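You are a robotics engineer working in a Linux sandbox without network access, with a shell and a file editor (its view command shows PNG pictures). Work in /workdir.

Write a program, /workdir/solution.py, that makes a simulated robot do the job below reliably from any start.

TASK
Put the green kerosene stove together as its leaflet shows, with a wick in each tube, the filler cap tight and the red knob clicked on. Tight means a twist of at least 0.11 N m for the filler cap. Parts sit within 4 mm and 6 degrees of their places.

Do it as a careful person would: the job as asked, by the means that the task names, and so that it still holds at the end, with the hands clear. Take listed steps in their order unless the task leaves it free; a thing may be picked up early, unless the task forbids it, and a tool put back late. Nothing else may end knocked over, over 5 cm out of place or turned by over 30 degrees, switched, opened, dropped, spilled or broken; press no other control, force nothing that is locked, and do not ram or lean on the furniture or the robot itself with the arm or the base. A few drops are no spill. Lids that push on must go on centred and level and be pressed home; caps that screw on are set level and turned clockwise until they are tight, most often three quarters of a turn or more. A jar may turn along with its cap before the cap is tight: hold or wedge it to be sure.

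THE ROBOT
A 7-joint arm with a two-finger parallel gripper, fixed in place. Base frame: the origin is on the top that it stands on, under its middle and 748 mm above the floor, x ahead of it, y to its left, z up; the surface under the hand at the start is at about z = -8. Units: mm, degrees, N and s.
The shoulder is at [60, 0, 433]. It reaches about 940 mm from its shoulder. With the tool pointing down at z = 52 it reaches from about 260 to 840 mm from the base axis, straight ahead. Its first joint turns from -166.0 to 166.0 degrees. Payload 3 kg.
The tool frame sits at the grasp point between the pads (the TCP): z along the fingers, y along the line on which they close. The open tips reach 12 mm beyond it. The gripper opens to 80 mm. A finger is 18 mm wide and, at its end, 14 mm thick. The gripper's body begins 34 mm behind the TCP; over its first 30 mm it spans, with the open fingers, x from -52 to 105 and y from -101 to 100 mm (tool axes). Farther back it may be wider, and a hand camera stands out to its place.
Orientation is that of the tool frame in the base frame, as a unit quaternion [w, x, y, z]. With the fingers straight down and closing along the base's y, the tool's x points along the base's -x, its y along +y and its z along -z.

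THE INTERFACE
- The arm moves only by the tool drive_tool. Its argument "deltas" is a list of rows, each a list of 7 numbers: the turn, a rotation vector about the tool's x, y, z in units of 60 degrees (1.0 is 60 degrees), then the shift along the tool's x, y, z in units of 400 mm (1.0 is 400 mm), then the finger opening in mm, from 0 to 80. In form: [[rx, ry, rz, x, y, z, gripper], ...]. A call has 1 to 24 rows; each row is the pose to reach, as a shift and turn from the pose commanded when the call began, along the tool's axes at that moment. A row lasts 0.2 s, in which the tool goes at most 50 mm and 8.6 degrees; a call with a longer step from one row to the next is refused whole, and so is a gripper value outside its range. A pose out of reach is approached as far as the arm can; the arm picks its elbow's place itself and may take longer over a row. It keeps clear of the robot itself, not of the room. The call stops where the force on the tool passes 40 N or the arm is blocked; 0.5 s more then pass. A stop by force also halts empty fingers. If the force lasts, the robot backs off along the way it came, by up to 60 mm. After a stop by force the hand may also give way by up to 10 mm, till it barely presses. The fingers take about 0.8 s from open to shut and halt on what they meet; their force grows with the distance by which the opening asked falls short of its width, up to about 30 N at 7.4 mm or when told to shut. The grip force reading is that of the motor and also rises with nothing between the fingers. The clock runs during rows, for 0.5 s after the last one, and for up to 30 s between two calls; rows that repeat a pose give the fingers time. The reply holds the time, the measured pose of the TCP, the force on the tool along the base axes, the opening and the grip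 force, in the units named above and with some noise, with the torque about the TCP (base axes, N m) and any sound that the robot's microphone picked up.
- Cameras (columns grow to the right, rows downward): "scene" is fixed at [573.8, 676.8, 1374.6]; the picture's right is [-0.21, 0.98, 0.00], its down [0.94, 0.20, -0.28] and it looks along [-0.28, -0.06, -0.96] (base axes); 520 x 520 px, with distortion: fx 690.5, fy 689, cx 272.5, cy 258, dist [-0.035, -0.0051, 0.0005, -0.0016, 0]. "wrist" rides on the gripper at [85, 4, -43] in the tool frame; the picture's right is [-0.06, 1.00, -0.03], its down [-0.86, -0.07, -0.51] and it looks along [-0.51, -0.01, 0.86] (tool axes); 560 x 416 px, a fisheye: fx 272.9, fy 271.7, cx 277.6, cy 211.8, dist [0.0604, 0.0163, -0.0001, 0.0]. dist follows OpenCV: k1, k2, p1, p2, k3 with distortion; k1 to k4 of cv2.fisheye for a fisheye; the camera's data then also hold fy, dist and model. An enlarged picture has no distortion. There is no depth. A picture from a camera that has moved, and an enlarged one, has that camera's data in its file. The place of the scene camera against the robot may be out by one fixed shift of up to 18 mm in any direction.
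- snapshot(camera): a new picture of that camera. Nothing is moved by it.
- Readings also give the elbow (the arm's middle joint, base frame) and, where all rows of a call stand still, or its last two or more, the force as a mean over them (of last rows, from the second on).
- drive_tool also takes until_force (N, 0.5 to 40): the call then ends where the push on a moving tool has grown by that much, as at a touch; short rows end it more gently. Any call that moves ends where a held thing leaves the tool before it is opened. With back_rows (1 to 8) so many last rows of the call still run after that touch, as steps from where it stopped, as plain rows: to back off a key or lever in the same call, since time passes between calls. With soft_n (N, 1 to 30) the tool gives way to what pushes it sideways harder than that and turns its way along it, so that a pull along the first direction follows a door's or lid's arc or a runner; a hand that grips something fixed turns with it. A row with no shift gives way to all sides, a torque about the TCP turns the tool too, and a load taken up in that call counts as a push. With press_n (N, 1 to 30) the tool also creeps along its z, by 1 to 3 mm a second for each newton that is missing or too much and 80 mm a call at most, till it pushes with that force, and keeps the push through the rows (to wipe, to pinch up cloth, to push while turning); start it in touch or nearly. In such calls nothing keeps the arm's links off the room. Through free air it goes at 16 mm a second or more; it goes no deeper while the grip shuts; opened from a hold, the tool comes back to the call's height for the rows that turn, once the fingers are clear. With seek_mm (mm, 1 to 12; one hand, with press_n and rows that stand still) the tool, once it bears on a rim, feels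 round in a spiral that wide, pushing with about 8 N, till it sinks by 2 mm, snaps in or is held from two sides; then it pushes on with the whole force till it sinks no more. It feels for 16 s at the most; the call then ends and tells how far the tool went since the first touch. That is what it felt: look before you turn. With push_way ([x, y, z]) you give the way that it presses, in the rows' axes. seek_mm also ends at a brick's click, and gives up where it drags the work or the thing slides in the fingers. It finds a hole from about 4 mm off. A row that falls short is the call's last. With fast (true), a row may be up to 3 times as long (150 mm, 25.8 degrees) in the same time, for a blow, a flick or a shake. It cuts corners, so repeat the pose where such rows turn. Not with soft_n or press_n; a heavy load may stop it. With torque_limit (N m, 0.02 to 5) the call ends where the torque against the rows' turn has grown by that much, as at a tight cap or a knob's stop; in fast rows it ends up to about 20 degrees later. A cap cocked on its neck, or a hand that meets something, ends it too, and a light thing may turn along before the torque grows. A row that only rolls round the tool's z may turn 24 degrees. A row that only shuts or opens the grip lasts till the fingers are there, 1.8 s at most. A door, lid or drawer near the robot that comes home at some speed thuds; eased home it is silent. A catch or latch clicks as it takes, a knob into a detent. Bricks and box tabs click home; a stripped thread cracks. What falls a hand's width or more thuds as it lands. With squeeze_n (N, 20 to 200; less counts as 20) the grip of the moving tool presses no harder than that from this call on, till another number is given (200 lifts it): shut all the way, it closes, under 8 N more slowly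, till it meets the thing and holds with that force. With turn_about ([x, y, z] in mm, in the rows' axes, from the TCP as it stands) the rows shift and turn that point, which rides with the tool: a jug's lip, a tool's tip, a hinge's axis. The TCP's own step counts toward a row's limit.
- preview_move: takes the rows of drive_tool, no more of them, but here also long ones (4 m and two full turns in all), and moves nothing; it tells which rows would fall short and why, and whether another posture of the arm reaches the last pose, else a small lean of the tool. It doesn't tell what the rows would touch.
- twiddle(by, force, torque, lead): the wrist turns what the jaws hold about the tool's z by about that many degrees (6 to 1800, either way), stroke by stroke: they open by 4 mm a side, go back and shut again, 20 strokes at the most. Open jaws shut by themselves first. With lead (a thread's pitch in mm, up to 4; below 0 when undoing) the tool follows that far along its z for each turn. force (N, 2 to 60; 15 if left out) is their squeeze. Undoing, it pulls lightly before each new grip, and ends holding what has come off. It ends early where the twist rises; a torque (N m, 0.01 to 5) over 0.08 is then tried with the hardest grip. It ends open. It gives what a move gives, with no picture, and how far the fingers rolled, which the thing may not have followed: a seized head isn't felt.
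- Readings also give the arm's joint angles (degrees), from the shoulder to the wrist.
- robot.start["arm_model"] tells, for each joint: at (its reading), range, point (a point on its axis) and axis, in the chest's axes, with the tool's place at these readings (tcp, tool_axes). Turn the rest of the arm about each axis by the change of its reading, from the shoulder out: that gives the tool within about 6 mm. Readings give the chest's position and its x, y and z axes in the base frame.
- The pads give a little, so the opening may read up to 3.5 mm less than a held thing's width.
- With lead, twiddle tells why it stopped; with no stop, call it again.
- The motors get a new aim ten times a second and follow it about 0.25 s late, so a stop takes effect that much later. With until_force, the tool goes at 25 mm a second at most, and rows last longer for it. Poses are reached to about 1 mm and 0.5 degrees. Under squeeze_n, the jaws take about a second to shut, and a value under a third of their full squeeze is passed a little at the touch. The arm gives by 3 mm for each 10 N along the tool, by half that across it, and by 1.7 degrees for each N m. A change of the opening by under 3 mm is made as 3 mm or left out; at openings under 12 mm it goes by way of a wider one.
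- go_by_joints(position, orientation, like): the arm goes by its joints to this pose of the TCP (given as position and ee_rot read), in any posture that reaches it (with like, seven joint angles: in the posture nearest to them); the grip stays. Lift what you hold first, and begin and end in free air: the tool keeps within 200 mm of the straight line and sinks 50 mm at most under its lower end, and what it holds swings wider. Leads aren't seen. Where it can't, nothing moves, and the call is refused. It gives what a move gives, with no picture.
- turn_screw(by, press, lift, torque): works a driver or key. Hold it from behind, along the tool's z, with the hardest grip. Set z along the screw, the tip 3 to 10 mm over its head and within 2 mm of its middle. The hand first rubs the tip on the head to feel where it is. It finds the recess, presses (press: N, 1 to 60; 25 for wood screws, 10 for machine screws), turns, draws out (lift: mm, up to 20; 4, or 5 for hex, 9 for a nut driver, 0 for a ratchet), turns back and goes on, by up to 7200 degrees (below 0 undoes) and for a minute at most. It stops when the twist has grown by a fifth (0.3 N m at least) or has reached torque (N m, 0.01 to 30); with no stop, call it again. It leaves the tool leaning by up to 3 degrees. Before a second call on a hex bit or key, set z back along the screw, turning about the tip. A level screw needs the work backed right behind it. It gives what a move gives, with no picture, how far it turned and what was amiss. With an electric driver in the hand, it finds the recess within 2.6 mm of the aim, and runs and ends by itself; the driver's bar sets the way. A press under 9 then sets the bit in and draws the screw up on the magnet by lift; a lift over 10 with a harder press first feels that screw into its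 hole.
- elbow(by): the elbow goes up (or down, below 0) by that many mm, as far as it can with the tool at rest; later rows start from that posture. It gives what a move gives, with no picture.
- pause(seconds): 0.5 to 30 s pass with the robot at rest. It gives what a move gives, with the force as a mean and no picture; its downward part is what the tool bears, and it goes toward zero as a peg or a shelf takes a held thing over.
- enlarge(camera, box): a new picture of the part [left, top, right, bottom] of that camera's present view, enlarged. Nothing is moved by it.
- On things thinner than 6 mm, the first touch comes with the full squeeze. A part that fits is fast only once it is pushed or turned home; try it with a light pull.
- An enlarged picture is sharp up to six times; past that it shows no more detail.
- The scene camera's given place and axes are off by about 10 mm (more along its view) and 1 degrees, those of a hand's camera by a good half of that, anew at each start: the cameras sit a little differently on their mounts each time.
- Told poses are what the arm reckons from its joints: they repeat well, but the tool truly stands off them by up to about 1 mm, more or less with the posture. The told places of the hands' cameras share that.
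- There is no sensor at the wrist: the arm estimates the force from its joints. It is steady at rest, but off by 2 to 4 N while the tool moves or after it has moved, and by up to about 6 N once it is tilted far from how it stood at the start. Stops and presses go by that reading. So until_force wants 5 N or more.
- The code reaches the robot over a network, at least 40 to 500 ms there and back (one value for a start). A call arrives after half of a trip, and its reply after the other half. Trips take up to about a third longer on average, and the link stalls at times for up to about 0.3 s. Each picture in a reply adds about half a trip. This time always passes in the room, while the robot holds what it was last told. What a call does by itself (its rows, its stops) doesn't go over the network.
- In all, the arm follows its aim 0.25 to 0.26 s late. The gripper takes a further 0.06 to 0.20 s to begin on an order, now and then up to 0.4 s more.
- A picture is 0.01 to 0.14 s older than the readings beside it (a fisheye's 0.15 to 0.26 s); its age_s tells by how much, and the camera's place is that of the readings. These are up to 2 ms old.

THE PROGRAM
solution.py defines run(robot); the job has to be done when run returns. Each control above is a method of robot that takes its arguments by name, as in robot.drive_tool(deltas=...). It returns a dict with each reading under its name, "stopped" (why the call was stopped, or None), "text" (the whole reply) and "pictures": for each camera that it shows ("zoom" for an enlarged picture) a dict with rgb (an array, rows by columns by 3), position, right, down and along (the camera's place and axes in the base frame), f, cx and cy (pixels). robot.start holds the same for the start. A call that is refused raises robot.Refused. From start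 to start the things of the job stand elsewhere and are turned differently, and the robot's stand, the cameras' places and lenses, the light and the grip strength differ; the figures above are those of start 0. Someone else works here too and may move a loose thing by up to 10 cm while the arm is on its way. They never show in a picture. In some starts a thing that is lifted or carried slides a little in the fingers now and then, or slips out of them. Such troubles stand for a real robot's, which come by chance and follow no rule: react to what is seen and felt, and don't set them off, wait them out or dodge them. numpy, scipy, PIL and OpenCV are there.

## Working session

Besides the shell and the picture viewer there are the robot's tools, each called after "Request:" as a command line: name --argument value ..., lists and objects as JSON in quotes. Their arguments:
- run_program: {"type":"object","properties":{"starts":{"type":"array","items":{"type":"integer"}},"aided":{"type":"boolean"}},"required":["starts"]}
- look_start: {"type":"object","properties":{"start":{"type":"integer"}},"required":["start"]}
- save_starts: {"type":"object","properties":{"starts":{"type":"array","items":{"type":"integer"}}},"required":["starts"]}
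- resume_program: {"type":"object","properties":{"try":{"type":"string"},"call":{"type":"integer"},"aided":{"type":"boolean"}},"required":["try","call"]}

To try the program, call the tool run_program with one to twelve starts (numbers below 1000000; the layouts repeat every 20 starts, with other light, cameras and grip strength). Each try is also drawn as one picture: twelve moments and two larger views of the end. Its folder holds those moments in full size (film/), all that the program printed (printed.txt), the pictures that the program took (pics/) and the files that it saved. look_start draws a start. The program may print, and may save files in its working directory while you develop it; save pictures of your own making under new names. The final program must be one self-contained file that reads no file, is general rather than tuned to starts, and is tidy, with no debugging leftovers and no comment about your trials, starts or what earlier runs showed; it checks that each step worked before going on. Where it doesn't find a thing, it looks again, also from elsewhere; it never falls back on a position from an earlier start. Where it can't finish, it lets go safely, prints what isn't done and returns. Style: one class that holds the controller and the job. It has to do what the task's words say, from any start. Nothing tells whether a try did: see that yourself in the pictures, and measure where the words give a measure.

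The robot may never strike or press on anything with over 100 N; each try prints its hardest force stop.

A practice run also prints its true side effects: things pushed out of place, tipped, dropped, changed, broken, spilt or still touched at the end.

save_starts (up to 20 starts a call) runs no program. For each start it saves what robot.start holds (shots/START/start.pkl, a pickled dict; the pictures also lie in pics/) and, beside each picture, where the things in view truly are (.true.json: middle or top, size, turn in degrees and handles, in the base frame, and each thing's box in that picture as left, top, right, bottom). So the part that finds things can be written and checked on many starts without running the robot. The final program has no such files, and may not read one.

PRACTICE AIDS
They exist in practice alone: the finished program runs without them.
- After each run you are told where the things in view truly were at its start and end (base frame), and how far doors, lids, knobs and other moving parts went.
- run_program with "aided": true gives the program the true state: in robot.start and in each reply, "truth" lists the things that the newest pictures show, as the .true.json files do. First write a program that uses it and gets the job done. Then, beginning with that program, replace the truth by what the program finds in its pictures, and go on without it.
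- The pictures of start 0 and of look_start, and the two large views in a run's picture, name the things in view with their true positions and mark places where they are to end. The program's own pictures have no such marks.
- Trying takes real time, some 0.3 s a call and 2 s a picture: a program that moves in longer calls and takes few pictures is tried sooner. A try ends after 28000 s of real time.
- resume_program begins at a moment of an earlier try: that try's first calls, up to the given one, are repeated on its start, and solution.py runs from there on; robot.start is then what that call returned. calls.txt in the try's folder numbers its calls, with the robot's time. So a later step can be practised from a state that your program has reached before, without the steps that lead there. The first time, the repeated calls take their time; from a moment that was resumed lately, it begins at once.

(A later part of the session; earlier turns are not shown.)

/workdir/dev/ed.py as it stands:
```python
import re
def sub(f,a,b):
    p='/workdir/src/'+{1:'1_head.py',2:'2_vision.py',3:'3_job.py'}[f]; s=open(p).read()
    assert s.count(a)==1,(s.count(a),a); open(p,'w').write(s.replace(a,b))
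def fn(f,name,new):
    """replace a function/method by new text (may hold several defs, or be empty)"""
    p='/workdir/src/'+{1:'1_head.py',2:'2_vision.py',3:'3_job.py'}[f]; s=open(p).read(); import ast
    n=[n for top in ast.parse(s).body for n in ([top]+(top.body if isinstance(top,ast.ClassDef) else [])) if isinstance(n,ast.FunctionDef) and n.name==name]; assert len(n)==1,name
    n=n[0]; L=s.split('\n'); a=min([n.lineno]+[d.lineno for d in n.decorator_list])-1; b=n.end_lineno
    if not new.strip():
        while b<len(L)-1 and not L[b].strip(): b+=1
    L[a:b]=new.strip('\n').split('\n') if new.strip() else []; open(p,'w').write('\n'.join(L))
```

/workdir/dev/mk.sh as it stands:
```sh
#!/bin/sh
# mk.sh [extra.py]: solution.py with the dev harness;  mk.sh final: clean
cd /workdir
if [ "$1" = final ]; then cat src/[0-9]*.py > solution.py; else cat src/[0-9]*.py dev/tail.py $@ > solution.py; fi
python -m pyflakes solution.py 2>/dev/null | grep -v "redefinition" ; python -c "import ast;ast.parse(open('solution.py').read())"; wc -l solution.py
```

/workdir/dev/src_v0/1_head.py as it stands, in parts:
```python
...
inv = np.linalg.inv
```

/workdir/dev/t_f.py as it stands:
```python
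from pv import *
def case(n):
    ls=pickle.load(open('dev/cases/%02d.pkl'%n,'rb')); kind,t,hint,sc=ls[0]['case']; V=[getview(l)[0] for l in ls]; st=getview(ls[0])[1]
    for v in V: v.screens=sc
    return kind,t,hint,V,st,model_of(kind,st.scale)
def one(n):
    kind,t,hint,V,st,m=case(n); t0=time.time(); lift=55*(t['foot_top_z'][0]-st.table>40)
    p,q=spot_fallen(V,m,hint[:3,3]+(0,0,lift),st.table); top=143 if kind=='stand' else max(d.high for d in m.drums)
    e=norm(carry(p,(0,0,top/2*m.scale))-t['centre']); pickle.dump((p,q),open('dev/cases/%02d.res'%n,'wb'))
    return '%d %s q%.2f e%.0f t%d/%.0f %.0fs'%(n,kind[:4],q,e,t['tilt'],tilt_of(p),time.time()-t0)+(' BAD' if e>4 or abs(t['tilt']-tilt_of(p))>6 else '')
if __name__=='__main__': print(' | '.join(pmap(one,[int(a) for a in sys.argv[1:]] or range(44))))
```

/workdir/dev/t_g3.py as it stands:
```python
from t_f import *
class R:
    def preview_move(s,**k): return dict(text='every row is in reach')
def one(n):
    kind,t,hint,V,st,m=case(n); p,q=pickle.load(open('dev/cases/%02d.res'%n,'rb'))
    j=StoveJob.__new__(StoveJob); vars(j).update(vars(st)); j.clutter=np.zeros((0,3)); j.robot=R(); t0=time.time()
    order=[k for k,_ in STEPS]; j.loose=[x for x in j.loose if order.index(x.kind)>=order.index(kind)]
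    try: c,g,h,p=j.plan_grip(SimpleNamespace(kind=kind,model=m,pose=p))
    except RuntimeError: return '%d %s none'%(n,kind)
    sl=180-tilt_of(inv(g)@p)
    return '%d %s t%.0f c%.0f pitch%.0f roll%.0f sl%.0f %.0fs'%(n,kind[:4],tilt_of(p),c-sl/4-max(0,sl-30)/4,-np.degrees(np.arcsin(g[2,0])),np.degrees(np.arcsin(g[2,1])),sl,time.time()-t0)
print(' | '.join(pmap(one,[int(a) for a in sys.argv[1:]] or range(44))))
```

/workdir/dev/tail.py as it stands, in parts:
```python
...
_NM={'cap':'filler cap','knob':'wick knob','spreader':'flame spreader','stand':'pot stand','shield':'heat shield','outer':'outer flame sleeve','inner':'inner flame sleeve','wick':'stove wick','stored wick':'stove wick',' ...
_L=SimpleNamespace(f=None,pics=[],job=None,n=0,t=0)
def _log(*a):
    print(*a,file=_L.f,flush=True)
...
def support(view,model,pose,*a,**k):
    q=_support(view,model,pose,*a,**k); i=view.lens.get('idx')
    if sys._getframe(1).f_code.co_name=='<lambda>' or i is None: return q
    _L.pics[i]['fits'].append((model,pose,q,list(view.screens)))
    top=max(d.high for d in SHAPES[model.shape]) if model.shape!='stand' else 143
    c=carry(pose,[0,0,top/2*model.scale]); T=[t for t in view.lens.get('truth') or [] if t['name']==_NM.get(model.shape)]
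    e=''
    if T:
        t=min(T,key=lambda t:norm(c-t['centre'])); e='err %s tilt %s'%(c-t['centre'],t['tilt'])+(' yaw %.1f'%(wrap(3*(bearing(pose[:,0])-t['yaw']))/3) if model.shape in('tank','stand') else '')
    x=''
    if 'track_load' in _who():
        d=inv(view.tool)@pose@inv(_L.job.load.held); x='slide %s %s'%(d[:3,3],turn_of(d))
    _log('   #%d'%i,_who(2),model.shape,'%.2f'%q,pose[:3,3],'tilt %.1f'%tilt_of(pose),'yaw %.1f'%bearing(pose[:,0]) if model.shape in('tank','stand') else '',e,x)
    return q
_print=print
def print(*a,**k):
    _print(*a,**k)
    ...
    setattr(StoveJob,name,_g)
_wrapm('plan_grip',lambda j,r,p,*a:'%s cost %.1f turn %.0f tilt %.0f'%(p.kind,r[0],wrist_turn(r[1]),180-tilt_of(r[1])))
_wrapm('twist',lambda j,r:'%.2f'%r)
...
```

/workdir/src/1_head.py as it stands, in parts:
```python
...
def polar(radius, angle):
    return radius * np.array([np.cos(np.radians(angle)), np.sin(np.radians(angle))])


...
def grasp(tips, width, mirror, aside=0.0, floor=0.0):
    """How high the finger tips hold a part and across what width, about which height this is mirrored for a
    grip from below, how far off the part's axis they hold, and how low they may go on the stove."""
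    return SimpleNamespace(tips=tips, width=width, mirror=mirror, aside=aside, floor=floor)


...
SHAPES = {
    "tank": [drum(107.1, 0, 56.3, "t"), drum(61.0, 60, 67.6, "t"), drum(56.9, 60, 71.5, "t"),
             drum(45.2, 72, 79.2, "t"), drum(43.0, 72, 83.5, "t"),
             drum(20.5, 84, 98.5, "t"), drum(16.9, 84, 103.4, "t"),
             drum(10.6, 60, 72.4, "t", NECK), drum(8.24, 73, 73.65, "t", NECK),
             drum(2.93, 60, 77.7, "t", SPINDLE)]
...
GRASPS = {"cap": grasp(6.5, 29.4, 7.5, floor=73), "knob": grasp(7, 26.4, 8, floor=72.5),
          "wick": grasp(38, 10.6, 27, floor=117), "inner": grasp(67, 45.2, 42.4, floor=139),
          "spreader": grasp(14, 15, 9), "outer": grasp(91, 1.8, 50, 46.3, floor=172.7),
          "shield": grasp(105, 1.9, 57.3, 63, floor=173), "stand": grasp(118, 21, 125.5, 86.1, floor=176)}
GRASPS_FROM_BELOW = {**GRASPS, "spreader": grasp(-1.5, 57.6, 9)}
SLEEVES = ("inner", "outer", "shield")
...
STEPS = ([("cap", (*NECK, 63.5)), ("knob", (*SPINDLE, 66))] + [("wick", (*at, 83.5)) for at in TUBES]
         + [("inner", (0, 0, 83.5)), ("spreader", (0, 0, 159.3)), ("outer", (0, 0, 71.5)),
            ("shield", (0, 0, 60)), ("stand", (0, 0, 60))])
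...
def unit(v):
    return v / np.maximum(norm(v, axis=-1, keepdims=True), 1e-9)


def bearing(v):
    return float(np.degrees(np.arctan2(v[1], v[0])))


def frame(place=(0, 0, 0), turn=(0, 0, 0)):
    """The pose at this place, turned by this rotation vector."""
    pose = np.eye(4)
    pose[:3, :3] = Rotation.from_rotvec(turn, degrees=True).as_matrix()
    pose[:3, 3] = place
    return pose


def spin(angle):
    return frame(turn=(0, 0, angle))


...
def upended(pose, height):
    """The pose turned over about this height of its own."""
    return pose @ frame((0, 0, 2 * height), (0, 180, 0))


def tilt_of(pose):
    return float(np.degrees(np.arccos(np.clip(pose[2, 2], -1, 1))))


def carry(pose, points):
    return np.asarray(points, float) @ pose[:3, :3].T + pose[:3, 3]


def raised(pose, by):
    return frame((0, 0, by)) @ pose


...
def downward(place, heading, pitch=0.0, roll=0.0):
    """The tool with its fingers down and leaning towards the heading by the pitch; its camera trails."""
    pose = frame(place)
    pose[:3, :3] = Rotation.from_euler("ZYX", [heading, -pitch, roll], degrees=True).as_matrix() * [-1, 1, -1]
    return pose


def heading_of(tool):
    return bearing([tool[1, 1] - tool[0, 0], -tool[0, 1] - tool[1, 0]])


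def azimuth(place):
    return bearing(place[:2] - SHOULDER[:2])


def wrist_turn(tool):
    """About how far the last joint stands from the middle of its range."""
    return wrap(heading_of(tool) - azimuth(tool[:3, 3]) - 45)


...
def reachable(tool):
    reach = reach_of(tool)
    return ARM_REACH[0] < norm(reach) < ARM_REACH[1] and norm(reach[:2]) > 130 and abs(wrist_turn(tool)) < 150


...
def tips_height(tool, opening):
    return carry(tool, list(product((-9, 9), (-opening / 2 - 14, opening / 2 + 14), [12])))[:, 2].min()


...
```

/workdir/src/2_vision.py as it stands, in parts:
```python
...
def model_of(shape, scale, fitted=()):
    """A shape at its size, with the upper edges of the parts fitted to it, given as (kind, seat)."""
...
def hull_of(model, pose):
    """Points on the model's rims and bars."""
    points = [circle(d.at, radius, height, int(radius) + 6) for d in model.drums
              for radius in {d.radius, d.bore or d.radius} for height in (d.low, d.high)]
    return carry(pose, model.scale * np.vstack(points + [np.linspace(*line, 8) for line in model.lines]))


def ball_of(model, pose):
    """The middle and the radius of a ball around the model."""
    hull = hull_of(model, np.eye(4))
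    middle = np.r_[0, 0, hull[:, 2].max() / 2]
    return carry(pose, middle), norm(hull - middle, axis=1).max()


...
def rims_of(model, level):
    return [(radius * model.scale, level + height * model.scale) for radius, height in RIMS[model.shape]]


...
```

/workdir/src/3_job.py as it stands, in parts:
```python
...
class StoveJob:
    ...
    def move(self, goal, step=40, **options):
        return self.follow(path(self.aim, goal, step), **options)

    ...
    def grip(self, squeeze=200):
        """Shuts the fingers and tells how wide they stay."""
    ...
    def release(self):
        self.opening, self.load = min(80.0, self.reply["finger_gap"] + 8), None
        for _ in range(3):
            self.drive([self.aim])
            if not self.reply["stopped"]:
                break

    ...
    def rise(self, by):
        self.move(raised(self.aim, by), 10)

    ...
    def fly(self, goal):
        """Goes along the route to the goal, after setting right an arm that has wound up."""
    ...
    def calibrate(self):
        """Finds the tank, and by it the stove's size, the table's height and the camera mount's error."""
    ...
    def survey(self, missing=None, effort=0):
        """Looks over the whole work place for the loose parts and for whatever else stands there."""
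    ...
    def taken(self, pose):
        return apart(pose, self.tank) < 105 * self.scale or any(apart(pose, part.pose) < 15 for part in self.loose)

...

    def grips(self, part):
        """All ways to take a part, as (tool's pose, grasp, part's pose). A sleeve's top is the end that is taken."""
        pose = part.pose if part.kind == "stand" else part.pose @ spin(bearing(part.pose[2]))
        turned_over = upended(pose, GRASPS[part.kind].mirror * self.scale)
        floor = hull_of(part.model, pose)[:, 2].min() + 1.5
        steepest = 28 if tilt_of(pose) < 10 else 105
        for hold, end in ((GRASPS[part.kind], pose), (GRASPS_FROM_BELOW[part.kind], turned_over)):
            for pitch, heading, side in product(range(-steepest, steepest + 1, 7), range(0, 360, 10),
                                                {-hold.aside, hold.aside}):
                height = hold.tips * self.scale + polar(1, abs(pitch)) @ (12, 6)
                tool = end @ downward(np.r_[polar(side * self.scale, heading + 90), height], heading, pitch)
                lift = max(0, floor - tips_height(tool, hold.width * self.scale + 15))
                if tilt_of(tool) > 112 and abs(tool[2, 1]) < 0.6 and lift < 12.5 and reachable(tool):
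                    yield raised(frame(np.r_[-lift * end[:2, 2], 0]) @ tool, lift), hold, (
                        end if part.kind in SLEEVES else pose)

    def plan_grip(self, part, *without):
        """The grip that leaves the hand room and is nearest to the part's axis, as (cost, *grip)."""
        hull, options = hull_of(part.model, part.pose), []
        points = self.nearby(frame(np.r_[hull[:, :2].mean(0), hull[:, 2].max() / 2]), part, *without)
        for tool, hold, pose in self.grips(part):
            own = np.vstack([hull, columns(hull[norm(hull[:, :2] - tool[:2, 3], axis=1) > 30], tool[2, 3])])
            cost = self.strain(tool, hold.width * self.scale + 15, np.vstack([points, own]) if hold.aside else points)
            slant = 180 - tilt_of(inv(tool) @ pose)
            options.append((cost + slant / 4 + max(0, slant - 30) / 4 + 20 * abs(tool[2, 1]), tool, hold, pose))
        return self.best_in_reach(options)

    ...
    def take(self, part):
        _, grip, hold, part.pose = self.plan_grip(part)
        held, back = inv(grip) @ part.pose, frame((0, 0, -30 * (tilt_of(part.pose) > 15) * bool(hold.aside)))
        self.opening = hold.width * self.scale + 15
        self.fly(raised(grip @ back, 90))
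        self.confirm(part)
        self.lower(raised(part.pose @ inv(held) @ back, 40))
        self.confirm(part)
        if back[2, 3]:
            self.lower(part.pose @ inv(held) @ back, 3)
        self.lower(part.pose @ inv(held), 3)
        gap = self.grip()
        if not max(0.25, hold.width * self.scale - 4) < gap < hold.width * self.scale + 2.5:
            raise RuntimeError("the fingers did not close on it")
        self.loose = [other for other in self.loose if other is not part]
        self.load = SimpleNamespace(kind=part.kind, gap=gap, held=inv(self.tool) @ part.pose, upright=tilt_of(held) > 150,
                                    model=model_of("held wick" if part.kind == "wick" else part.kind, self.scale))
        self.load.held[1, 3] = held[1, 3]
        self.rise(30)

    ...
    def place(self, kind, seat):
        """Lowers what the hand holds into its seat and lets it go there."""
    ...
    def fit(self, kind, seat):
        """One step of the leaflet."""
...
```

```bash
cd /workdir && cat > dev/x4.py <<'E'
def _main(j):
    j.calibrate(); j.survey(); rng=np.random.default_rng(int(abs(j.tank[0,3])*1000)); done=set(); place=j.place
    def dropping(kind,seat):
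        if kind in done: return place(kind,seat)
        done.add(kind); o=j.tool[:3,3]; d=j.tank[:3,3]-o; R=rims_of(model_of(kind if kind!='wick' else 'cap',1),0)[0][0]
        g=frame(np.r_[unit(d[:2])*max(0,norm(d[:2])-120-R)*rng.uniform(.2,1)+polar(rng.uniform(0,30),azimuth(o)+180),-60])@j.aim
        g=downward(g[:3,3],heading_of(g),rng.choice([-55,-45,-30,25])); _log('INJECT',kind)
        if not reachable(g): g=downward(g[:3,3],azimuth(o),40)
        j.fly(g); j.rise(rng.uniform(0,25)*(kind in('cap','knob','spreader'))); j.release(); j.move(j.aim@frame((0,0,-30)),10)
        raise RuntimeError('injected')
    j.place=dropping; j.tighten=lambda seat:None; home=j.is_home; j.is_home=lambda p,s:home(p,s) or (p is not None and s==STEPS[0][1])
    for kind,seat in STEPS[:3]+STEPS[7:]:
        try:
            if kind=='wick' and 'wick' in done:
                fallen=[p for p in j.loose if p.model.shape=='wick']
                if not fallen: continue
                ch=j.choose; j.choose=lambda k:([p for p in j.loose if p.model.shape=='wick'] or [ch(k)])[0]
                try: j.fit(kind,seat)
                finally: j.choose=ch
            elif kind!='spreader' or any(k=='inner' for k,_ in j.fitted): j.fit(kind,seat)
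            _log('RESULT ok',kind)
        except RuntimeError as e: _log('RESULT FAIL',kind)
_print=lambda *a,**k:(_L.f.write(' '.join(map(str,a))+'\n'),_L.f.flush()) if 'file' in k else None
E
python - <<'E'
s=open('/workdir/dev/tail.py').read()
s=s.replace("if sys._getframe(1).f_code.co_name=='<lambda>' or i is None","if sys._getframe(1).f_code.co_name in('<lambda>','<genexpr>') or i is None")
s=s.replace("_print=print\n","""_polish=polish
def polish(views,model,pose):
    pose,q=_polish(views,model,pose); top=max(d.high for d in SHAPES[model.shape]) if model.shape!='stand' else 143
    c=carry(pose,[0,0,top/2*model.scale]); T=[t for v in views for t in v.lens.get('truth') or [] if t['name']==_NM.get(model.shape)]
    t=T and min(T,key=lambda t:norm(c-t['centre']))
    for v in views: _L.pics[v.lens['idx']]['fits'].append((model,pose,q,list(v.screens)))
    _L.pol.append((q,'#%d %s q%.2f %s tilt %.0f'%(views[0].lens['idx'],model.shape,q,c,tilt_of(pose))+(' err %s tilt %s'%(c-t['centre'],t['tilt']) if t else '')))
    return pose,q
_sf=spot_fallen
def spot_fallen(*a):
    _L.pol=[(0,'nothing')]; r=_sf(*a); _log('   FALLEN',a[2],max(_L.pol)[1],len(r)); return r
_print=print
""")
s=s.replace("tilt %.0f'%(p.kind,r[0],wrist_turn(r[1]),180-tilt_of(r[1])))","tilt %.0f slant %.0f'%(p.kind,r[0],wrist_turn(r[1]),180-tilt_of(r[1]),180-tilt_of(inv(r[1])@r[3])))")
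open('/workdir/dev/tail.py','w').write(s)
E
dev/mk.sh dev/x4.py
```

```text
1480 solution.py
```

Request:
run_program --starts '[1,4,15,16,17,18]' --aided true

```text
start 1: the program ran to its end; ended at 192 s after 84 calls; force stops 0; side effects: none; picture: runs/021_start1/film.png
truly, at the start (base frame, mm): stove tank middle [162.0, 479.0, 57.0], turned 52.0 degrees; stove wick middle [160.0, 705.0, 32.0], turned 44.0 degrees; stove wick middle [132.0, 673.0, 32.0], turned 178.0 degrees; stove wick middle [127.0, 733.0, 32.0], turned -177.0 degrees; stove wick middle [100.0, 700.0, 32.0], turned -159.0 degrees; stove wick middle [94.0, 760.0, 32.0], turned -47.0 degrees; stove wick middle [67.0, 727.0, 32.0], turned 28.0 degrees; inner flame sleeve middle [-26.0, 807.0, 41.0], turned -126.0 degrees; outer flame sleeve middle [-118.0, 710.0, 49.0], turned -145.0 degrees; flame spreader middle [523.0, 295.0, 12.0], turned -131.0 degrees; heat shield middle [-5.0, 604.0, 56.0], turned 144.0 degrees; pot stand middle [312.0, 249.0, 71.0], turned 177.0 degrees; filler cap middle [441.0, 368.0, 6.0], turned 82.0 degrees; wick knob middle [247.0, 648.0, 7.0], turned -161.0 degrees; stove leaflet middle [-119.0, 430.0, 126.0], turned 137.0 degrees; wick holder middle [113.0, 716.0, 11.0], turned 140.0 degrees
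truly, at the end (base frame, mm): stove tank middle [162.0, 479.0, 57.0], turned 52.0 degrees; stove wick middle [160.0, 705.0, 32.0], turned 44.0 degrees; stove wick middle [132.0, 673.0, 32.0], turned 178.0 degrees; stove wick middle [127.0, 733.0, 32.0], turned -177.0 degrees; stove wick middle [100.0, 700.0, 32.0], turned -159.0 degrees; stove wick middle [94.0, 760.0, 32.0], turned -47.0 degrees; stove wick middle [67.0, 727.0, 32.0], turned 28.0 degrees; inner flame sleeve middle [-26.0, 807.0, 41.0], turned -126.0 degrees; outer flame sleeve middle [-118.0, 710.0, 49.0], turned -145.0 degrees; flame spreader middle [523.0, 295.0, 12.0], turned -131.0 degrees; heat shield middle [-5.0, 604.0, 56.0], turned 144.0 degrees; pot stand middle [312.0, 249.0, 71.0], turned 177.0 degrees; filler cap middle [441.0, 368.0, 6.0], turned 82.0 degrees; wick knob middle [247.0, 648.0, 7.0], turned -161.0 degrees; barrel lid middle [469.0, 211.0, 7.0], turned 179.0 degrees; cross handle middle [652.0, 189.0, 12.0], turned 98.0 degrees

start 4: the program ran to its end; ended at 179 s after 77 calls; force stops 0; side effects: none; picture: runs/021_start4/film.png
truly, at the start (base frame, mm): stove tank middle [118.0, 447.0, 48.0], turned 129.0 degrees; stove wick middle [222.0, 583.0, 24.0], turned 50.0 degrees; stove wick middle [195.0, 555.0, 24.0], turned 178.0 degrees; stove wick middle [195.0, 610.0, 24.0], turned -41.0 degrees; stove wick middle [167.0, 582.0, 24.0], turned -174.0 degrees; stove wick middle [167.0, 638.0, 24.0], turned -155.0 degrees; stove wick middle [139.0, 610.0, 24.0], turned -169.0 degrees; inner flame sleeve middle [37.0, 722.0, 33.0], turned 31.0 degrees; outer flame sleeve middle [-132.0, 699.0, 40.0], turned 107.0 degrees; flame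 spreader middle [421.0, 326.0, 7.0], turned 113.0 degrees; heat shield middle [288.0, 224.0, 47.0], turned 129.0 degrees; pot stand middle [-20.0, 600.0, 60.0], turned 160.0 degrees; filler cap middle [545.0, 226.0, 1.0], turned 22.0 degrees; wick knob middle [289.0, 477.0, 2.0], turned 35.0 degrees; barrel lid middle [477.0, 158.0, 3.0], turned 145.0 degrees; press barrel middle [449.0, 57.0, 42.0], turned 157.0 degrees
truly, at the end (base frame, mm): stove tank middle [118.0, 447.0, 48.0], turned 129.0 degrees; stove wick middle [222.0, 583.0, 24.0], turned 50.0 degrees; stove wick middle [195.0, 555.0, 24.0], turned 178.0 degrees; stove wick middle [195.0, 610.0, 24.0], turned -41.0 degrees; stove wick middle [167.0, 582.0, 24.0], turned -174.0 degrees; stove wick middle [167.0, 638.0, 24.0], turned -155.0 degrees; stove wick middle [139.0, 610.0, 24.0], turned -169.0 degrees; inner flame sleeve middle [37.0, 722.0, 33.0], turned 31.0 degrees; outer flame sleeve middle [-132.0, 699.0, 40.0], turned 107.0 degrees; flame spreader middle [421.0, 326.0, 7.0], turned 113.0 degrees; heat shield middle [288.0, 224.0, 47.0], turned 129.0 degrees; pot stand middle [-20.0, 600.0, 60.0], turned 160.0 degrees; filler cap middle [545.0, 226.0, 1.0], turned 22.0 degrees; wick knob middle [289.0, 477.0, 2.0], turned 35.0 degrees; barrel lid middle [477.0, 158.0, 3.0], turned 145.0 degrees; cross handle middle [622.0, 142.0, 7.0], turned 75.0 degrees

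start 15: the program ran to its end; ended at 183 s after 77 calls; force stops 0; side effects: none; picture: runs/021_start15/film.png
truly, at the start (base frame, mm): stove tank middle [142.0, 481.0, 50.0], turned 122.0 degrees; stove wick middle [96.0, 753.0, 24.0], turned 82.0 degrees; stove wick middle [85.0, 712.0, 24.0], turned 8.0 degrees; stove wick middle [55.0, 764.0, 24.0], turned 123.0 degrees; stove wick middle [43.0, 723.0, 24.0], turned -45.0 degrees; stove wick middle [14.0, 776.0, 24.0], turned -41.0 degrees; stove wick middle [2.0, 735.0, 24.0], turned 154.0 degrees; inner flame sleeve middle [-119.0, 772.0, 34.0], turned 30.0 degrees; outer flame sleeve middle [-182.0, 682.0, 42.0], turned 151.0 degrees; flame spreader middle [310.0, 376.0, 5.0], turned 173.0 degrees; heat shield middle [-28.0, 614.0, 49.0], turned 121.0 degrees; pot stand middle [242.0, 226.0, 64.0], turned 40.0 degrees; filler cap middle [316.0, 559.0, -1.0], turned 143.0 degrees; wick knob middle [255.0, 629.0, 0.0], turned -128.0 degrees; stove leaflet middle [-164.0, 411.0, 117.0], turned 139.0 degrees; wick holder middle [49.0, 744.0, 4.0], turned 164.0 degrees
truly, at the end (base frame, mm): stove tank middle [142.0, 481.0, 50.0], turned 122.0 degrees; stove wick middle [96.0, 753.0, 24.0], turned 82.0 degrees; stove wick middle [85.0, 712.0, 24.0], turned 8.0 degrees; stove wick middle [55.0, 764.0, 24.0], turned 123.0 degrees; stove wick middle [43.0, 723.0, 24.0], turned -45.0 degrees; stove wick middle [14.0, 776.0, 24.0], turned -41.0 degrees; stove wick middle [2.0, 735.0, 24.0], turned 154.0 degrees; inner flame sleeve middle [-119.0, 772.0, 34.0], turned 30.0 degrees; outer flame sleeve middle [-182.0, 682.0, 42.0], turned 151.0 degrees; flame spreader middle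 [310.0, 376.0, 5.0], turned 173.0 degrees; heat shield middle [-28.0, 614.0, 49.0], turned 121.0 degrees; pot stand middle [242.0, 226.0, 64.0], turned 40.0 degrees; filler cap middle [316.0, 559.0, -1.0], turned 143.0 degrees; wick knob middle [255.0, 629.0, 0.0], turned -128.0 degrees; wick holder middle [49.0, 744.0, 4.0], turned 164.0 degrees; cross handle middle [575.0, 319.0, 4.0], turned 130.0 degrees

start 16: the program ran to its end; ended at 152 s after 72 calls; force stops 0; side effects: none; picture: runs/021_start16/film.png
truly, at the start (base frame, mm): stove tank middle [433.0, 219.0, 51.0], turned 100.0 degrees; stove wick middle [452.0, 564.0, 25.0], turned 134.0 degrees; stove wick middle [411.0, 552.0, 25.0], turned 31.0 degrees; stove wick middle [440.0, 606.0, 25.0], turned 31.0 degrees; stove wick middle [399.0, 593.0, 25.0], turned -33.0 degrees; stove wick middle [428.0, 647.0, 25.0], turned -18.0 degrees; stove wick middle [387.0, 635.0, 25.0], turned -17.0 degrees; inner flame sleeve middle [650.0, 586.0, 35.0], turned 142.0 degrees; outer flame sleeve middle [595.0, 497.0, 43.0], turned -46.0 degrees; flame spreader middle [514.0, 25.0, 6.0], turned 163.0 degrees; heat shield middle [428.0, 445.0, 50.0], turned 100.0 degrees; pot stand middle [362.0, -31.0, 65.0], turned 92.0 degrees; filler cap middle [567.0, 65.0, 0.0], turned 170.0 degrees; wick knob middle [515.0, -73.0, 1.0], turned -158.0 degrees; stove leaflet middle [225.0, 435.0, 121.0], turned 85.0 degrees; wick holder middle [419.0, 599.0, 5.0], turned 107.0 degrees
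truly, at the end (base frame, mm): stove tank middle [433.0, 219.0, 51.0], turned 100.0 degrees; stove wick middle [452.0, 564.0, 25.0], turned 134.0 degrees; stove wick middle [411.0, 552.0, 25.0], turned 31.0 degrees; stove wick middle [440.0, 606.0, 25.0], turned 31.0 degrees; stove wick middle [399.0, 593.0, 25.0], turned -33.0 degrees; stove wick middle [428.0, 647.0, 25.0], turned -18.0 degrees; stove wick middle [387.0, 635.0, 25.0], turned -17.0 degrees; inner flame sleeve middle [650.0, 586.0, 35.0], turned 142.0 degrees; outer flame sleeve middle [595.0, 497.0, 43.0], turned -46.0 degrees; flame spreader middle [514.0, 25.0, 6.0], turned 163.0 degrees; heat shield middle [428.0, 445.0, 50.0], turned 100.0 degrees; pot stand middle [362.0, -31.0, 65.0], turned 92.0 degrees; filler cap middle [567.0, 65.0, 0.0], turned 170.0 degrees; wick knob middle [515.0, -73.0, 1.0], turned -158.0 degrees; barrel lid middle [445.0, -191.0, 2.0], turned 29.0 degrees; cross handle middle [539.0, -224.0, 5.0], turned 120.0 degrees

start 17: the program ran to its end; ended at 146 s after 70 calls; force stops 0; side effects: none; picture: runs/021_start17/film.png
truly, at the start (base frame, mm): stove tank middle [530.0, 327.0, 49.0], turned 110.0 degrees; stove wick middle [617.0, 548.0, 23.0], turned -90.0 degrees; stove wick middle [576.0, 538.0, 23.0], turned 55.0 degrees; stove wick middle [607.0, 589.0, 23.0], turned 157.0 degrees; stove wick middle [566.0, 579.0, 23.0], turned -74.0 degrees; stove wick middle [597.0, 630.0, 23.0], turned -26.0 degrees; stove wick middle [556.0, 620.0, 23.0], turned 71.0 degrees; inner flame sleeve middle [474.0, 666.0, 33.0], turned -105.0 degrees; outer flame sleeve middle [385.0, 669.0, 40.0], turned 70.0 degrees; flame spreader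 middle [635.0, 48.0, 4.0], turned -155.0 degrees; heat shield middle [469.0, 517.0, 48.0], turned 95.0 degrees; pot stand middle [398.0, 47.0, 62.0], turned -71.0 degrees; filler cap middle [597.0, 132.0, -2.0], turned -87.0 degrees; wick knob middle [670.0, 348.0, -1.0], turned -124.0 degrees; stove leaflet middle [240.0, 454.0, 121.0], turned 96.0 degrees
truly, at the end (base frame, mm): stove tank middle [530.0, 327.0, 49.0], turned 110.0 degrees; stove wick middle [617.0, 548.0, 23.0], turned -90.0 degrees; stove wick middle [576.0, 538.0, 23.0], turned 55.0 degrees; stove wick middle [607.0, 589.0, 23.0], turned 157.0 degrees; stove wick middle [566.0, 579.0, 23.0], turned -74.0 degrees; stove wick middle [597.0, 630.0, 23.0], turned -26.0 degrees; stove wick middle [556.0, 620.0, 23.0], turned 71.0 degrees; inner flame sleeve middle [474.0, 666.0, 33.0], turned -105.0 degrees; outer flame sleeve middle [385.0, 669.0, 40.0], turned 70.0 degrees; flame spreader middle [635.0, 48.0, 4.0], turned -155.0 degrees; heat shield middle [469.0, 517.0, 48.0], turned 95.0 degrees; pot stand middle [398.0, 47.0, 62.0], turned -71.0 degrees; filler cap middle [597.0, 132.0, -2.0], turned -87.0 degrees; wick knob middle [670.0, 348.0, -1.0], turned -124.0 degrees; barrel lid middle [611.0, -79.0, -1.0], turned 137.0 degrees; pierced die middle [609.0, -184.0, -2.0], turned 59.0 degrees

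start 18: the program ran to its end; ended at 152 s after 71 calls; force stops 0; side effects: none; picture: runs/021_start18/film.png
truly, at the start (base frame, mm): stove tank middle [239.0, 478.0, 56.0], turned 142.0 degrees; stove wick middle [215.0, 717.0, 32.0], turned 78.0 degrees; stove wick middle [182.0, 691.0, 32.0], turned -48.0 degrees; stove wick middle [189.0, 749.0, 32.0], turned -146.0 degrees; stove wick middle [157.0, 723.0, 32.0], turned -54.0 degrees; stove wick middle [163.0, 782.0, 32.0], turned 150.0 degrees; stove wick middle [131.0, 756.0, 32.0], turned 89.0 degrees; inner flame sleeve middle [74.0, 819.0, 41.0], turned 24.0 degrees; outer flame sleeve middle [-48.0, 674.0, 49.0], turned 148.0 degrees; flame spreader middle [593.0, 291.0, 13.0], turned 99.0 degrees; heat shield middle [62.0, 608.0, 56.0], turned 122.0 degrees; pot stand middle [403.0, 225.0, 70.0], turned 111.0 degrees; filler cap middle [571.0, 390.0, 7.0], turned -21.0 degrees; wick knob middle [496.0, 348.0, 8.0], turned -118.0 degrees; plunger middle [526.0, 99.0, 57.0], turned 95.0 degrees; barrel lid middle [582.0, 199.0, 9.0], turned 77.0 degrees
truly, at the end (base frame, mm): stove tank middle [239.0, 478.0, 56.0], turned 142.0 degrees; stove wick middle [215.0, 717.0, 32.0], turned 78.0 degrees; stove wick middle [182.0, 691.0, 32.0], turned -48.0 degrees; stove wick middle [189.0, 749.0, 32.0], turned -146.0 degrees; stove wick middle [157.0, 723.0, 32.0], turned -54.0 degrees; stove wick middle [163.0, 782.0, 32.0], turned 150.0 degrees; stove wick middle [131.0, 756.0, 32.0], turned 89.0 degrees; inner flame sleeve middle [74.0, 819.0, 41.0], turned 24.0 degrees; outer flame sleeve middle [-48.0, 674.0, 49.0], turned 148.0 degrees; flame spreader middle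 [593.0, 291.0, 13.0], turned 99.0 degrees; heat shield middle [62.0, 608.0, 56.0], turned 122.0 degrees; pot stand middle [403.0, 225.0, 70.0], turned 111.0 degrees; filler cap middle [571.0, 390.0, 7.0], turned -21.0 degrees; wick knob middle [496.0, 348.0, 8.0], turned -118.0 degrees; barrel lid middle [582.0, 199.0, 9.0], turned 77.0 degrees; cross handle middle [728.0, 252.0, 12.0], turned 115.0 degrees
```

```bash
cd /workdir && tail -14 runs/021_start1/dev.txt | cut -c1-160
```

```text
   #34 find<survey cap 0.33 [432.5 373.2  -1.7] tilt 0.0  err [-8.5  5.2  0.5] tilt 0 
  > plan_grip cap cost 2.5 turn 131 tilt 0 slant 0
  > plan_grip cap cost 2.5 turn 131 tilt 0 slant 0
82 t189 follow<fly<take  [430.1 372.8 180.9] h135 F [ 0.3  1.2 -0.1] Mz -0.12 g 45.1 0.2 el696,9 j49,22,-4,-91
83 t192 follow<fly<take  [441.6 368.3 160.6] h-140 F [0.  0.9 0.4] Mz -0.02 g 45.1 0.0 el682,-32 j30,26,12,-168
!! y", line 908, in look
    view = make_view(self.robot.enlarge(camera="wrist", box=box)["pictures"]["zoom"], self.fix)
                     ~~~~~~~~~~~~~~~~~~^^^^^^^^^^^^^^^^^^^^^^^^^
  File "solution.py", line 1398, in call
    _L.pics.append(dict(pic=q,who=_who(),fits=[],call=_L.n,state=pickle.dumps({a:b for a,b in vars(j).items() if a not in('robot','lens','reply','clutter','firs
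                                                                 ~~~~~~~~~~~~^^^^^^^^^^^^^^^^^^^^^^^^^^^^^^^^^^^^^^^^^^^^^^^^^^^^^^^^^^^^^^^^^^^^^^^^^^^^^^^^^^^
AttributeError: Can't get local object '_main.<locals>.dropping'

real 272.15439772605896 cpu 48.251442312
```

```bash
cd /workdir && sed -i "s/if a not in('robot'/if not callable(b) and a not in('robot'/" dev/tail.py && cat > dev/p11.py <<'E'
from ed import *
fn(3,'grips','''
    def grips(self, part):
        """All ways to take a part, as (tool's pose, grasp, part's pose). A sleeve's top is the end that is taken."""
        pose = part.pose if part.kind == "stand" else part.pose @ spin(bearing(part.pose[2]))
        turned_over = upended(pose, GRASPS[part.kind].mirror * self.scale)
        hull, fallen = hull_of(part.model, pose), tilt_of(pose) > 10
        floor, steepest = hull[:, 2].min() + 1.5, 105 if fallen else 28
        for hold, end in ((GRASPS[part.kind], pose), (GRASPS_FROM_BELOW[part.kind], turned_over)):
            for pitch, heading, side in product(range(-steepest, steepest + 1, 7), range(0, 360, 10),
                                                {-hold.aside, hold.aside}):
                height = hold.tips * self.scale + polar(1, abs(pitch)) @ (12, 6)
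                tool = end @ downward(np.r_[polar(side * self.scale, heading + 90), height], heading, pitch)
                lift = max(0, floor - tips_height(tool, hold.width * self.scale + 15))
                tool = frame(lift * np.r_[-end[:2, 2], 1]) @ tool
                if tilt_of(tool) > 112 and abs(tool[2, 1]) < 0.6 and lift < 12.5:
                    yield tool, hold, end if part.kind in SLEEVES else pose
        for pitch, heading in product(range(-28, 29, 7), range(0, 360, 10)) if tilt_of(pose) > 60 else ():
            tool = downward(ball_of(part.model, pose)[0], heading, pitch)
            width = np.ptp(hull @ tool[:3, 1])
            if width < 65:
                yield raised(tool, max(0, floor - tips_height(tool, 0))), grasp(0, width / self.scale, 0), pose
''')
sub(3,'''        for tool, hold, pose in self.grips(part):
''','''        for tool, hold, pose in [grip for grip in self.grips(part) if reachable(grip[0])]:
''')
sub(3,'''            slant = 180 - tilt_of(inv(tool) @ pose)
            options.append((cost + slant / 4 + max(0, slant - 30) / 4 + 20 * abs(tool[2, 1]), tool, hold, pose))''','''            slant, skew = 180 - tilt_of(inv(tool) @ pose), abs(tool[2, 1]) + abs(tool[:, 1] @ pose[:, 2])
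            options.append((cost + slant / 4 + max(0, slant - 30) / 4 + 20 * skew, tool, hold, pose))''')
sub(3,'''        gap = self.grip()
        if not max(0.25, hold.width * self.scale - 4) < gap''','''        gap, upright = self.grip(), tilt_of(held) > 150
        if not max(0.25, upright * hold.width * self.scale - 4) < gap''')
sub(3,'upright=tilt_of(held) > 150,','upright=upright,')
E
cd dev && python p11.py && cd .. && python dev/t_g3.py 1 2 7 8 14 15 21 30 35 42 && dev/mk.sh dev/x4.py
```

```text
1 inne t90 c121 pitch-5 roll30 sl84 1s | 2 cap t180 c89 pitch-14 roll-0 sl166 5s | 7 inne t90 c46 pitch-38 roll20 sl49 1s | 8 wick t90 c17 pitch-28 roll-0 sl63 1s | 14 knob t86 c17 pitch-9 roll-20 sl77 2s | 15 wick t89 c32 pitch-21 roll0 sl90 1s | 21 wick t89 c118 pitch14 roll0 sl80 2s | 30 wick t88 c13 pitch1 roll0 sl89 1s | 35 knob t88 c28 pitch21 roll0 sl74 2s | 42 knob t90 c29 pitch-28 roll0 sl75 2s
1485 solution.py
```

Request:
run_program --starts '[1,4,15,16,18]' --aided true

```text
start 1: the program ran to its end; ended at 1926 s after 849 calls; force stops 0; side effects: none; picture: runs/022_start1/film.png
truly, at the start (base frame, mm): stove tank middle [162.0, 479.0, 57.0], turned 52.0 degrees; stove wick middle [160.0, 705.0, 32.0], turned 44.0 degrees; stove wick middle [132.0, 673.0, 32.0], turned 178.0 degrees; stove wick middle [127.0, 733.0, 32.0], turned -177.0 degrees; stove wick middle [100.0, 700.0, 32.0], turned -159.0 degrees; stove wick middle [94.0, 760.0, 32.0], turned -47.0 degrees; stove wick middle [67.0, 727.0, 32.0], turned 28.0 degrees; inner flame sleeve middle [-26.0, 807.0, 41.0], turned -126.0 degrees; outer flame sleeve middle [-118.0, 710.0, 49.0], turned -145.0 degrees; flame spreader middle [523.0, 295.0, 12.0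], turned -131.0 degrees; heat shield middle [-5.0, 604.0, 56.0], turned 144.0 degrees; pot stand middle [312.0, 249.0, 71.0], turned 177.0 degrees; filler cap middle [441.0, 368.0, 6.0], turned 82.0 degrees; wick knob middle [247.0, 648.0, 7.0], turned -161.0 degrees; stove leaflet middle [-119.0, 430.0, 126.0], turned 137.0 degrees; wick holder middle [113.0, 716.0, 11.0], turned 140.0 degrees
truly, at the end (base frame, mm): stove tank middle [162.0, 479.0, 57.0], turned 52.0 degrees; stove wick middle [161.0, 706.0, 32.0], turned 43.0 degrees; stove wick middle [132.0, 673.0, 32.0], turned 177.0 degrees; stove wick middle [183.0, 507.0, 111.0], turned -166.0 degrees; stove wick middle [100.0, 702.0, 32.0], turned -160.0 degrees; stove wick middle [111.0, 610.0, 4.0], turned -11.0 degrees; stove wick middle [68.0, 730.0, 32.0], turned 34.0 degrees; inner flame sleeve middle [161.0, 478.0, 127.0], turned -116.0 degrees; outer flame sleeve middle [-118.0, 710.0, 49.0], turned -145.0 degrees; flame spreader middle [528.0, 295.0, 12.0], turned -134.0 degrees; heat shield middle [388.0, 412.0, 56.0], turned 69.0 degrees; pot stand middle [295.0, 226.0, 71.0], turned -180.0 degrees; filler cap middle [230.0, 425.0, 75.0], turned 44.0 degrees; wick knob middle [174.0, 566.0, 75.0], turned 50.0 degrees; barrel lid middle [469.0, 211.0, 7.0], turned 179.0 degrees; stove leaflet middle [-119.0, 430.0, 126.0], turned 137.0 degrees

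start 4: the program ran to its end; ended at 2020 s after 818 calls; force stops 0; side effects: none; picture: runs/022_start4/film.png
truly, at the start (base frame, mm): stove tank middle [118.0, 447.0, 48.0], turned 129.0 degrees; stove wick middle [222.0, 583.0, 24.0], turned 50.0 degrees; stove wick middle [195.0, 555.0, 24.0], turned 178.0 degrees; stove wick middle [195.0, 610.0, 24.0], turned -41.0 degrees; stove wick middle [167.0, 582.0, 24.0], turned -174.0 degrees; stove wick middle [167.0, 638.0, 24.0], turned -155.0 degrees; stove wick middle [139.0, 610.0, 24.0], turned -169.0 degrees; inner flame sleeve middle [37.0, 722.0, 33.0], turned 31.0 degrees; outer flame sleeve middle [-132.0, 699.0, 40.0], turned 107.0 degrees; flame spreader middle [421.0, 326.0, 7.0], turned 113.0 degrees; heat shield middle [288.0, 224.0, 47.0], turned 129.0 degrees; pot stand middle [-20.0, 600.0, 60.0], turned 160.0 degrees; filler cap middle [545.0, 226.0, 1.0], turned 22.0 degrees; wick knob middle [289.0, 477.0, 2.0], turned 35.0 degrees; barrel lid middle [477.0, 158.0, 3.0], turned 145.0 degrees; press barrel middle [449.0, 57.0, 42.0], turned 157.0 degrees
truly, at the end (base frame, mm): stove tank middle [118.0, 447.0, 48.0], turned 129.0 degrees; stove wick middle [222.0, 583.0, 24.0], turned 50.0 degrees; stove wick middle [195.0, 555.0, 24.0], turned 178.0 degrees; stove wick middle [195.0, 610.0, 24.0], turned -41.0 degrees; stove wick middle [167.0, 582.0, 24.0], turned -174.0 degrees; stove wick middle [167.0, 638.0, 24.0], turned -155.0 degrees; stove wick middle [139.0, 610.0, 24.0], turned -169.0 degrees; inner flame sleeve middle [38.0, 735.0, 33.0], turned 22.0 degrees; outer flame sleeve middle [13.0, 565.0, 93.0], turned -32.0 degrees; flame spreader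 middle [421.0, 326.0, 7.0], turned 113.0 degrees; heat shield middle [118.0, 447.0, 103.0], turned -156.0 degrees; pot stand middle [-33.0, 559.0, 76.0], turned 80.0 degrees; filler cap middle [279.0, 344.0, 1.0], turned 15.0 degrees; wick knob middle [289.0, 477.0, 2.0], turned 35.0 degrees; wick holder middle [181.0, 596.0, 6.0], turned 135.0 degrees; stove leaflet middle [-171.0, 400.0, 122.0], turned 131.0 degrees

start 15: the program ran to its end; ended at 7576 s after 2695 calls; force stops 0; side effects: kero cap on the floor; picture: runs/022_start15/film.png
truly, at the start (base frame, mm): stove tank middle [142.0, 481.0, 50.0], turned 122.0 degrees; stove wick middle [96.0, 753.0, 24.0], turned 82.0 degrees; stove wick middle [85.0, 712.0, 24.0], turned 8.0 degrees; stove wick middle [55.0, 764.0, 24.0], turned 123.0 degrees; stove wick middle [43.0, 723.0, 24.0], turned -45.0 degrees; stove wick middle [14.0, 776.0, 24.0], turned -41.0 degrees; stove wick middle [2.0, 735.0, 24.0], turned 154.0 degrees; inner flame sleeve middle [-119.0, 772.0, 34.0], turned 30.0 degrees; outer flame sleeve middle [-182.0, 682.0, 42.0], turned 151.0 degrees; flame spreader middle [310.0, 376.0, 5.0], turned 173.0 degrees; heat shield middle [-28.0, 614.0, 49.0], turned 121.0 degrees; pot stand middle [242.0, 226.0, 64.0], turned 40.0 degrees; filler cap middle [316.0, 559.0, -1.0], turned 143.0 degrees; wick knob middle [255.0, 629.0, 0.0], turned -128.0 degrees; stove leaflet middle [-164.0, 411.0, 117.0], turned 139.0 degrees; wick holder middle [49.0, 744.0, 4.0], turned 164.0 degrees
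truly, at the end (base frame, mm):

start 16: the program ran to its end; ended at 4005 s after 1625 calls; force stops 0; side effects: kero inner on the floor; picture: runs/022_start16/film.png
truly, at the start (base frame, mm): stove tank middle [433.0, 219.0, 51.0], turned 100.0 degrees; stove wick middle [452.0, 564.0, 25.0], turned 134.0 degrees; stove wick middle [411.0, 552.0, 25.0], turned 31.0 degrees; stove wick middle [440.0, 606.0, 25.0], turned 31.0 degrees; stove wick middle [399.0, 593.0, 25.0], turned -33.0 degrees; stove wick middle [428.0, 647.0, 25.0], turned -18.0 degrees; stove wick middle [387.0, 635.0, 25.0], turned -17.0 degrees; inner flame sleeve middle [650.0, 586.0, 35.0], turned 142.0 degrees; outer flame sleeve middle [595.0, 497.0, 43.0], turned -46.0 degrees; flame spreader middle [514.0, 25.0, 6.0], turned 163.0 degrees; heat shield middle [428.0, 445.0, 50.0], turned 100.0 degrees; pot stand middle [362.0, -31.0, 65.0], turned 92.0 degrees; filler cap middle [567.0, 65.0, 0.0], turned 170.0 degrees; wick knob middle [515.0, -73.0, 1.0], turned -158.0 degrees; stove leaflet middle [225.0, 435.0, 121.0], turned 85.0 degrees; wick holder middle [419.0, 599.0, 5.0], turned 107.0 degrees
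truly, at the end (base frame, mm): stove tank middle [434.0, 219.0, 51.0], turned 100.0 degrees; stove wick middle [452.0, 564.0, 25.0], turned 134.0 degrees; stove wick middle [411.0, 552.0, 25.0], turned 31.0 degrees; stove wick middle [440.0, 606.0, 25.0], turned 31.0 degrees; stove wick middle [399.0, 593.0, 25.0], turned -33.0 degrees; stove wick middle [408.0, 362.0, -3.0], turned 49.0 degrees; stove wick middle [428.0, 255.0, 105.0], turned -67.0 degrees; outer flame sleeve middle [581.0, 338.0, 43.0], turned -67.0 degrees; flame spreader middle [514.0, 25.0, 6.0], turned 163.0 degrees; heat shield middle [597.0, 567.0, 58.0], turned 126.0 degrees; pot stand middle [172.0, 305.0, 159.0], turned -155.0 degrees; filler cap middle [521.0, 234.0, 69.0], turned -163.0 degrees; wick knob middle [377.0, 288.0, 69.0], turned 47.0 degrees; stove leaflet middle [240.0, 435.0, 121.0], turned 88.0 degrees; folded t-shirt middle [-22.0, 604.0, 33.0], turned -94.0 degrees; folded t-shirt middle [-25.0, 596.0, 12.0], turned -96.0 degrees

start 18: the program ran to its end; ended at 7310 s after 2882 calls; force stops 18, the hardest at 143 N; side effects: tambi plunger tipped; tambi plunger was pushed out of place; tambi leaflet was pushed out of place; picture: runs/022_start18/film.png
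truly, at the start (base frame, mm): stove tank middle [239.0, 478.0, 56.0], turned 142.0 degrees; stove wick middle [215.0, 717.0, 32.0], turned 78.0 degrees; stove wick middle [182.0, 691.0, 32.0], turned -48.0 degrees; stove wick middle [189.0, 749.0, 32.0], turned -146.0 degrees; stove wick middle [157.0, 723.0, 32.0], turned -54.0 degrees; stove wick middle [163.0, 782.0, 32.0], turned 150.0 degrees; stove wick middle [131.0, 756.0, 32.0], turned 89.0 degrees; inner flame sleeve middle [74.0, 819.0, 41.0], turned 24.0 degrees; outer flame sleeve middle [-48.0, 674.0, 49.0], turned 148.0 degrees; flame spreader middle [593.0, 291.0, 13.0], turned 99.0 degrees; heat shield middle [62.0, 608.0, 56.0], turned 122.0 degrees; pot stand middle [403.0, 225.0, 70.0], turned 111.0 degrees; filler cap middle [571.0, 390.0, 7.0], turned -21.0 degrees; wick knob middle [496.0, 348.0, 8.0], turned -118.0 degrees; plunger middle [526.0, 99.0, 57.0], turned 95.0 degrees; barrel lid middle [582.0, 199.0, 9.0], turned 77.0 degrees
truly, at the end (base frame, mm): stove tank middle [239.0, 478.0, 56.0], turned 142.0 degrees; stove wick middle [229.0, 669.0, 4.0], turned -8.0 degrees; stove wick middle [243.0, 512.0, 109.0], turned -66.0 degrees; stove wick middle [211.0, 499.0, 109.0], turned -134.0 degrees; stove wick middle [156.0, 723.0, 32.0], turned -66.0 degrees; stove wick middle [164.0, 782.0, 32.0], turned 150.0 degrees; stove wick middle [131.0, 759.0, 32.0], turned 83.0 degrees; inner flame sleeve middle [28.0, 772.0, 22.0], turned -129.0 degrees; outer flame sleeve middle [239.0, 478.0, 120.0], turned 130.0 degrees; heat shield middle [578.0, 308.0, 62.0], turned -38.0 degrees; pot stand middle [239.0, 479.0, 130.0], turned -97.0 degrees; filler cap middle [193.0, 163.0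, 13.0], turned 36.0 degrees; wick knob middle [469.0, 241.0, 12.0], turned -37.0 degrees; stove leaflet middle [-44.0, 405.0, 130.0], turned 136.0 degrees; wick holder middle [173.0, 737.0, 12.0], turned 128.0 degrees
```

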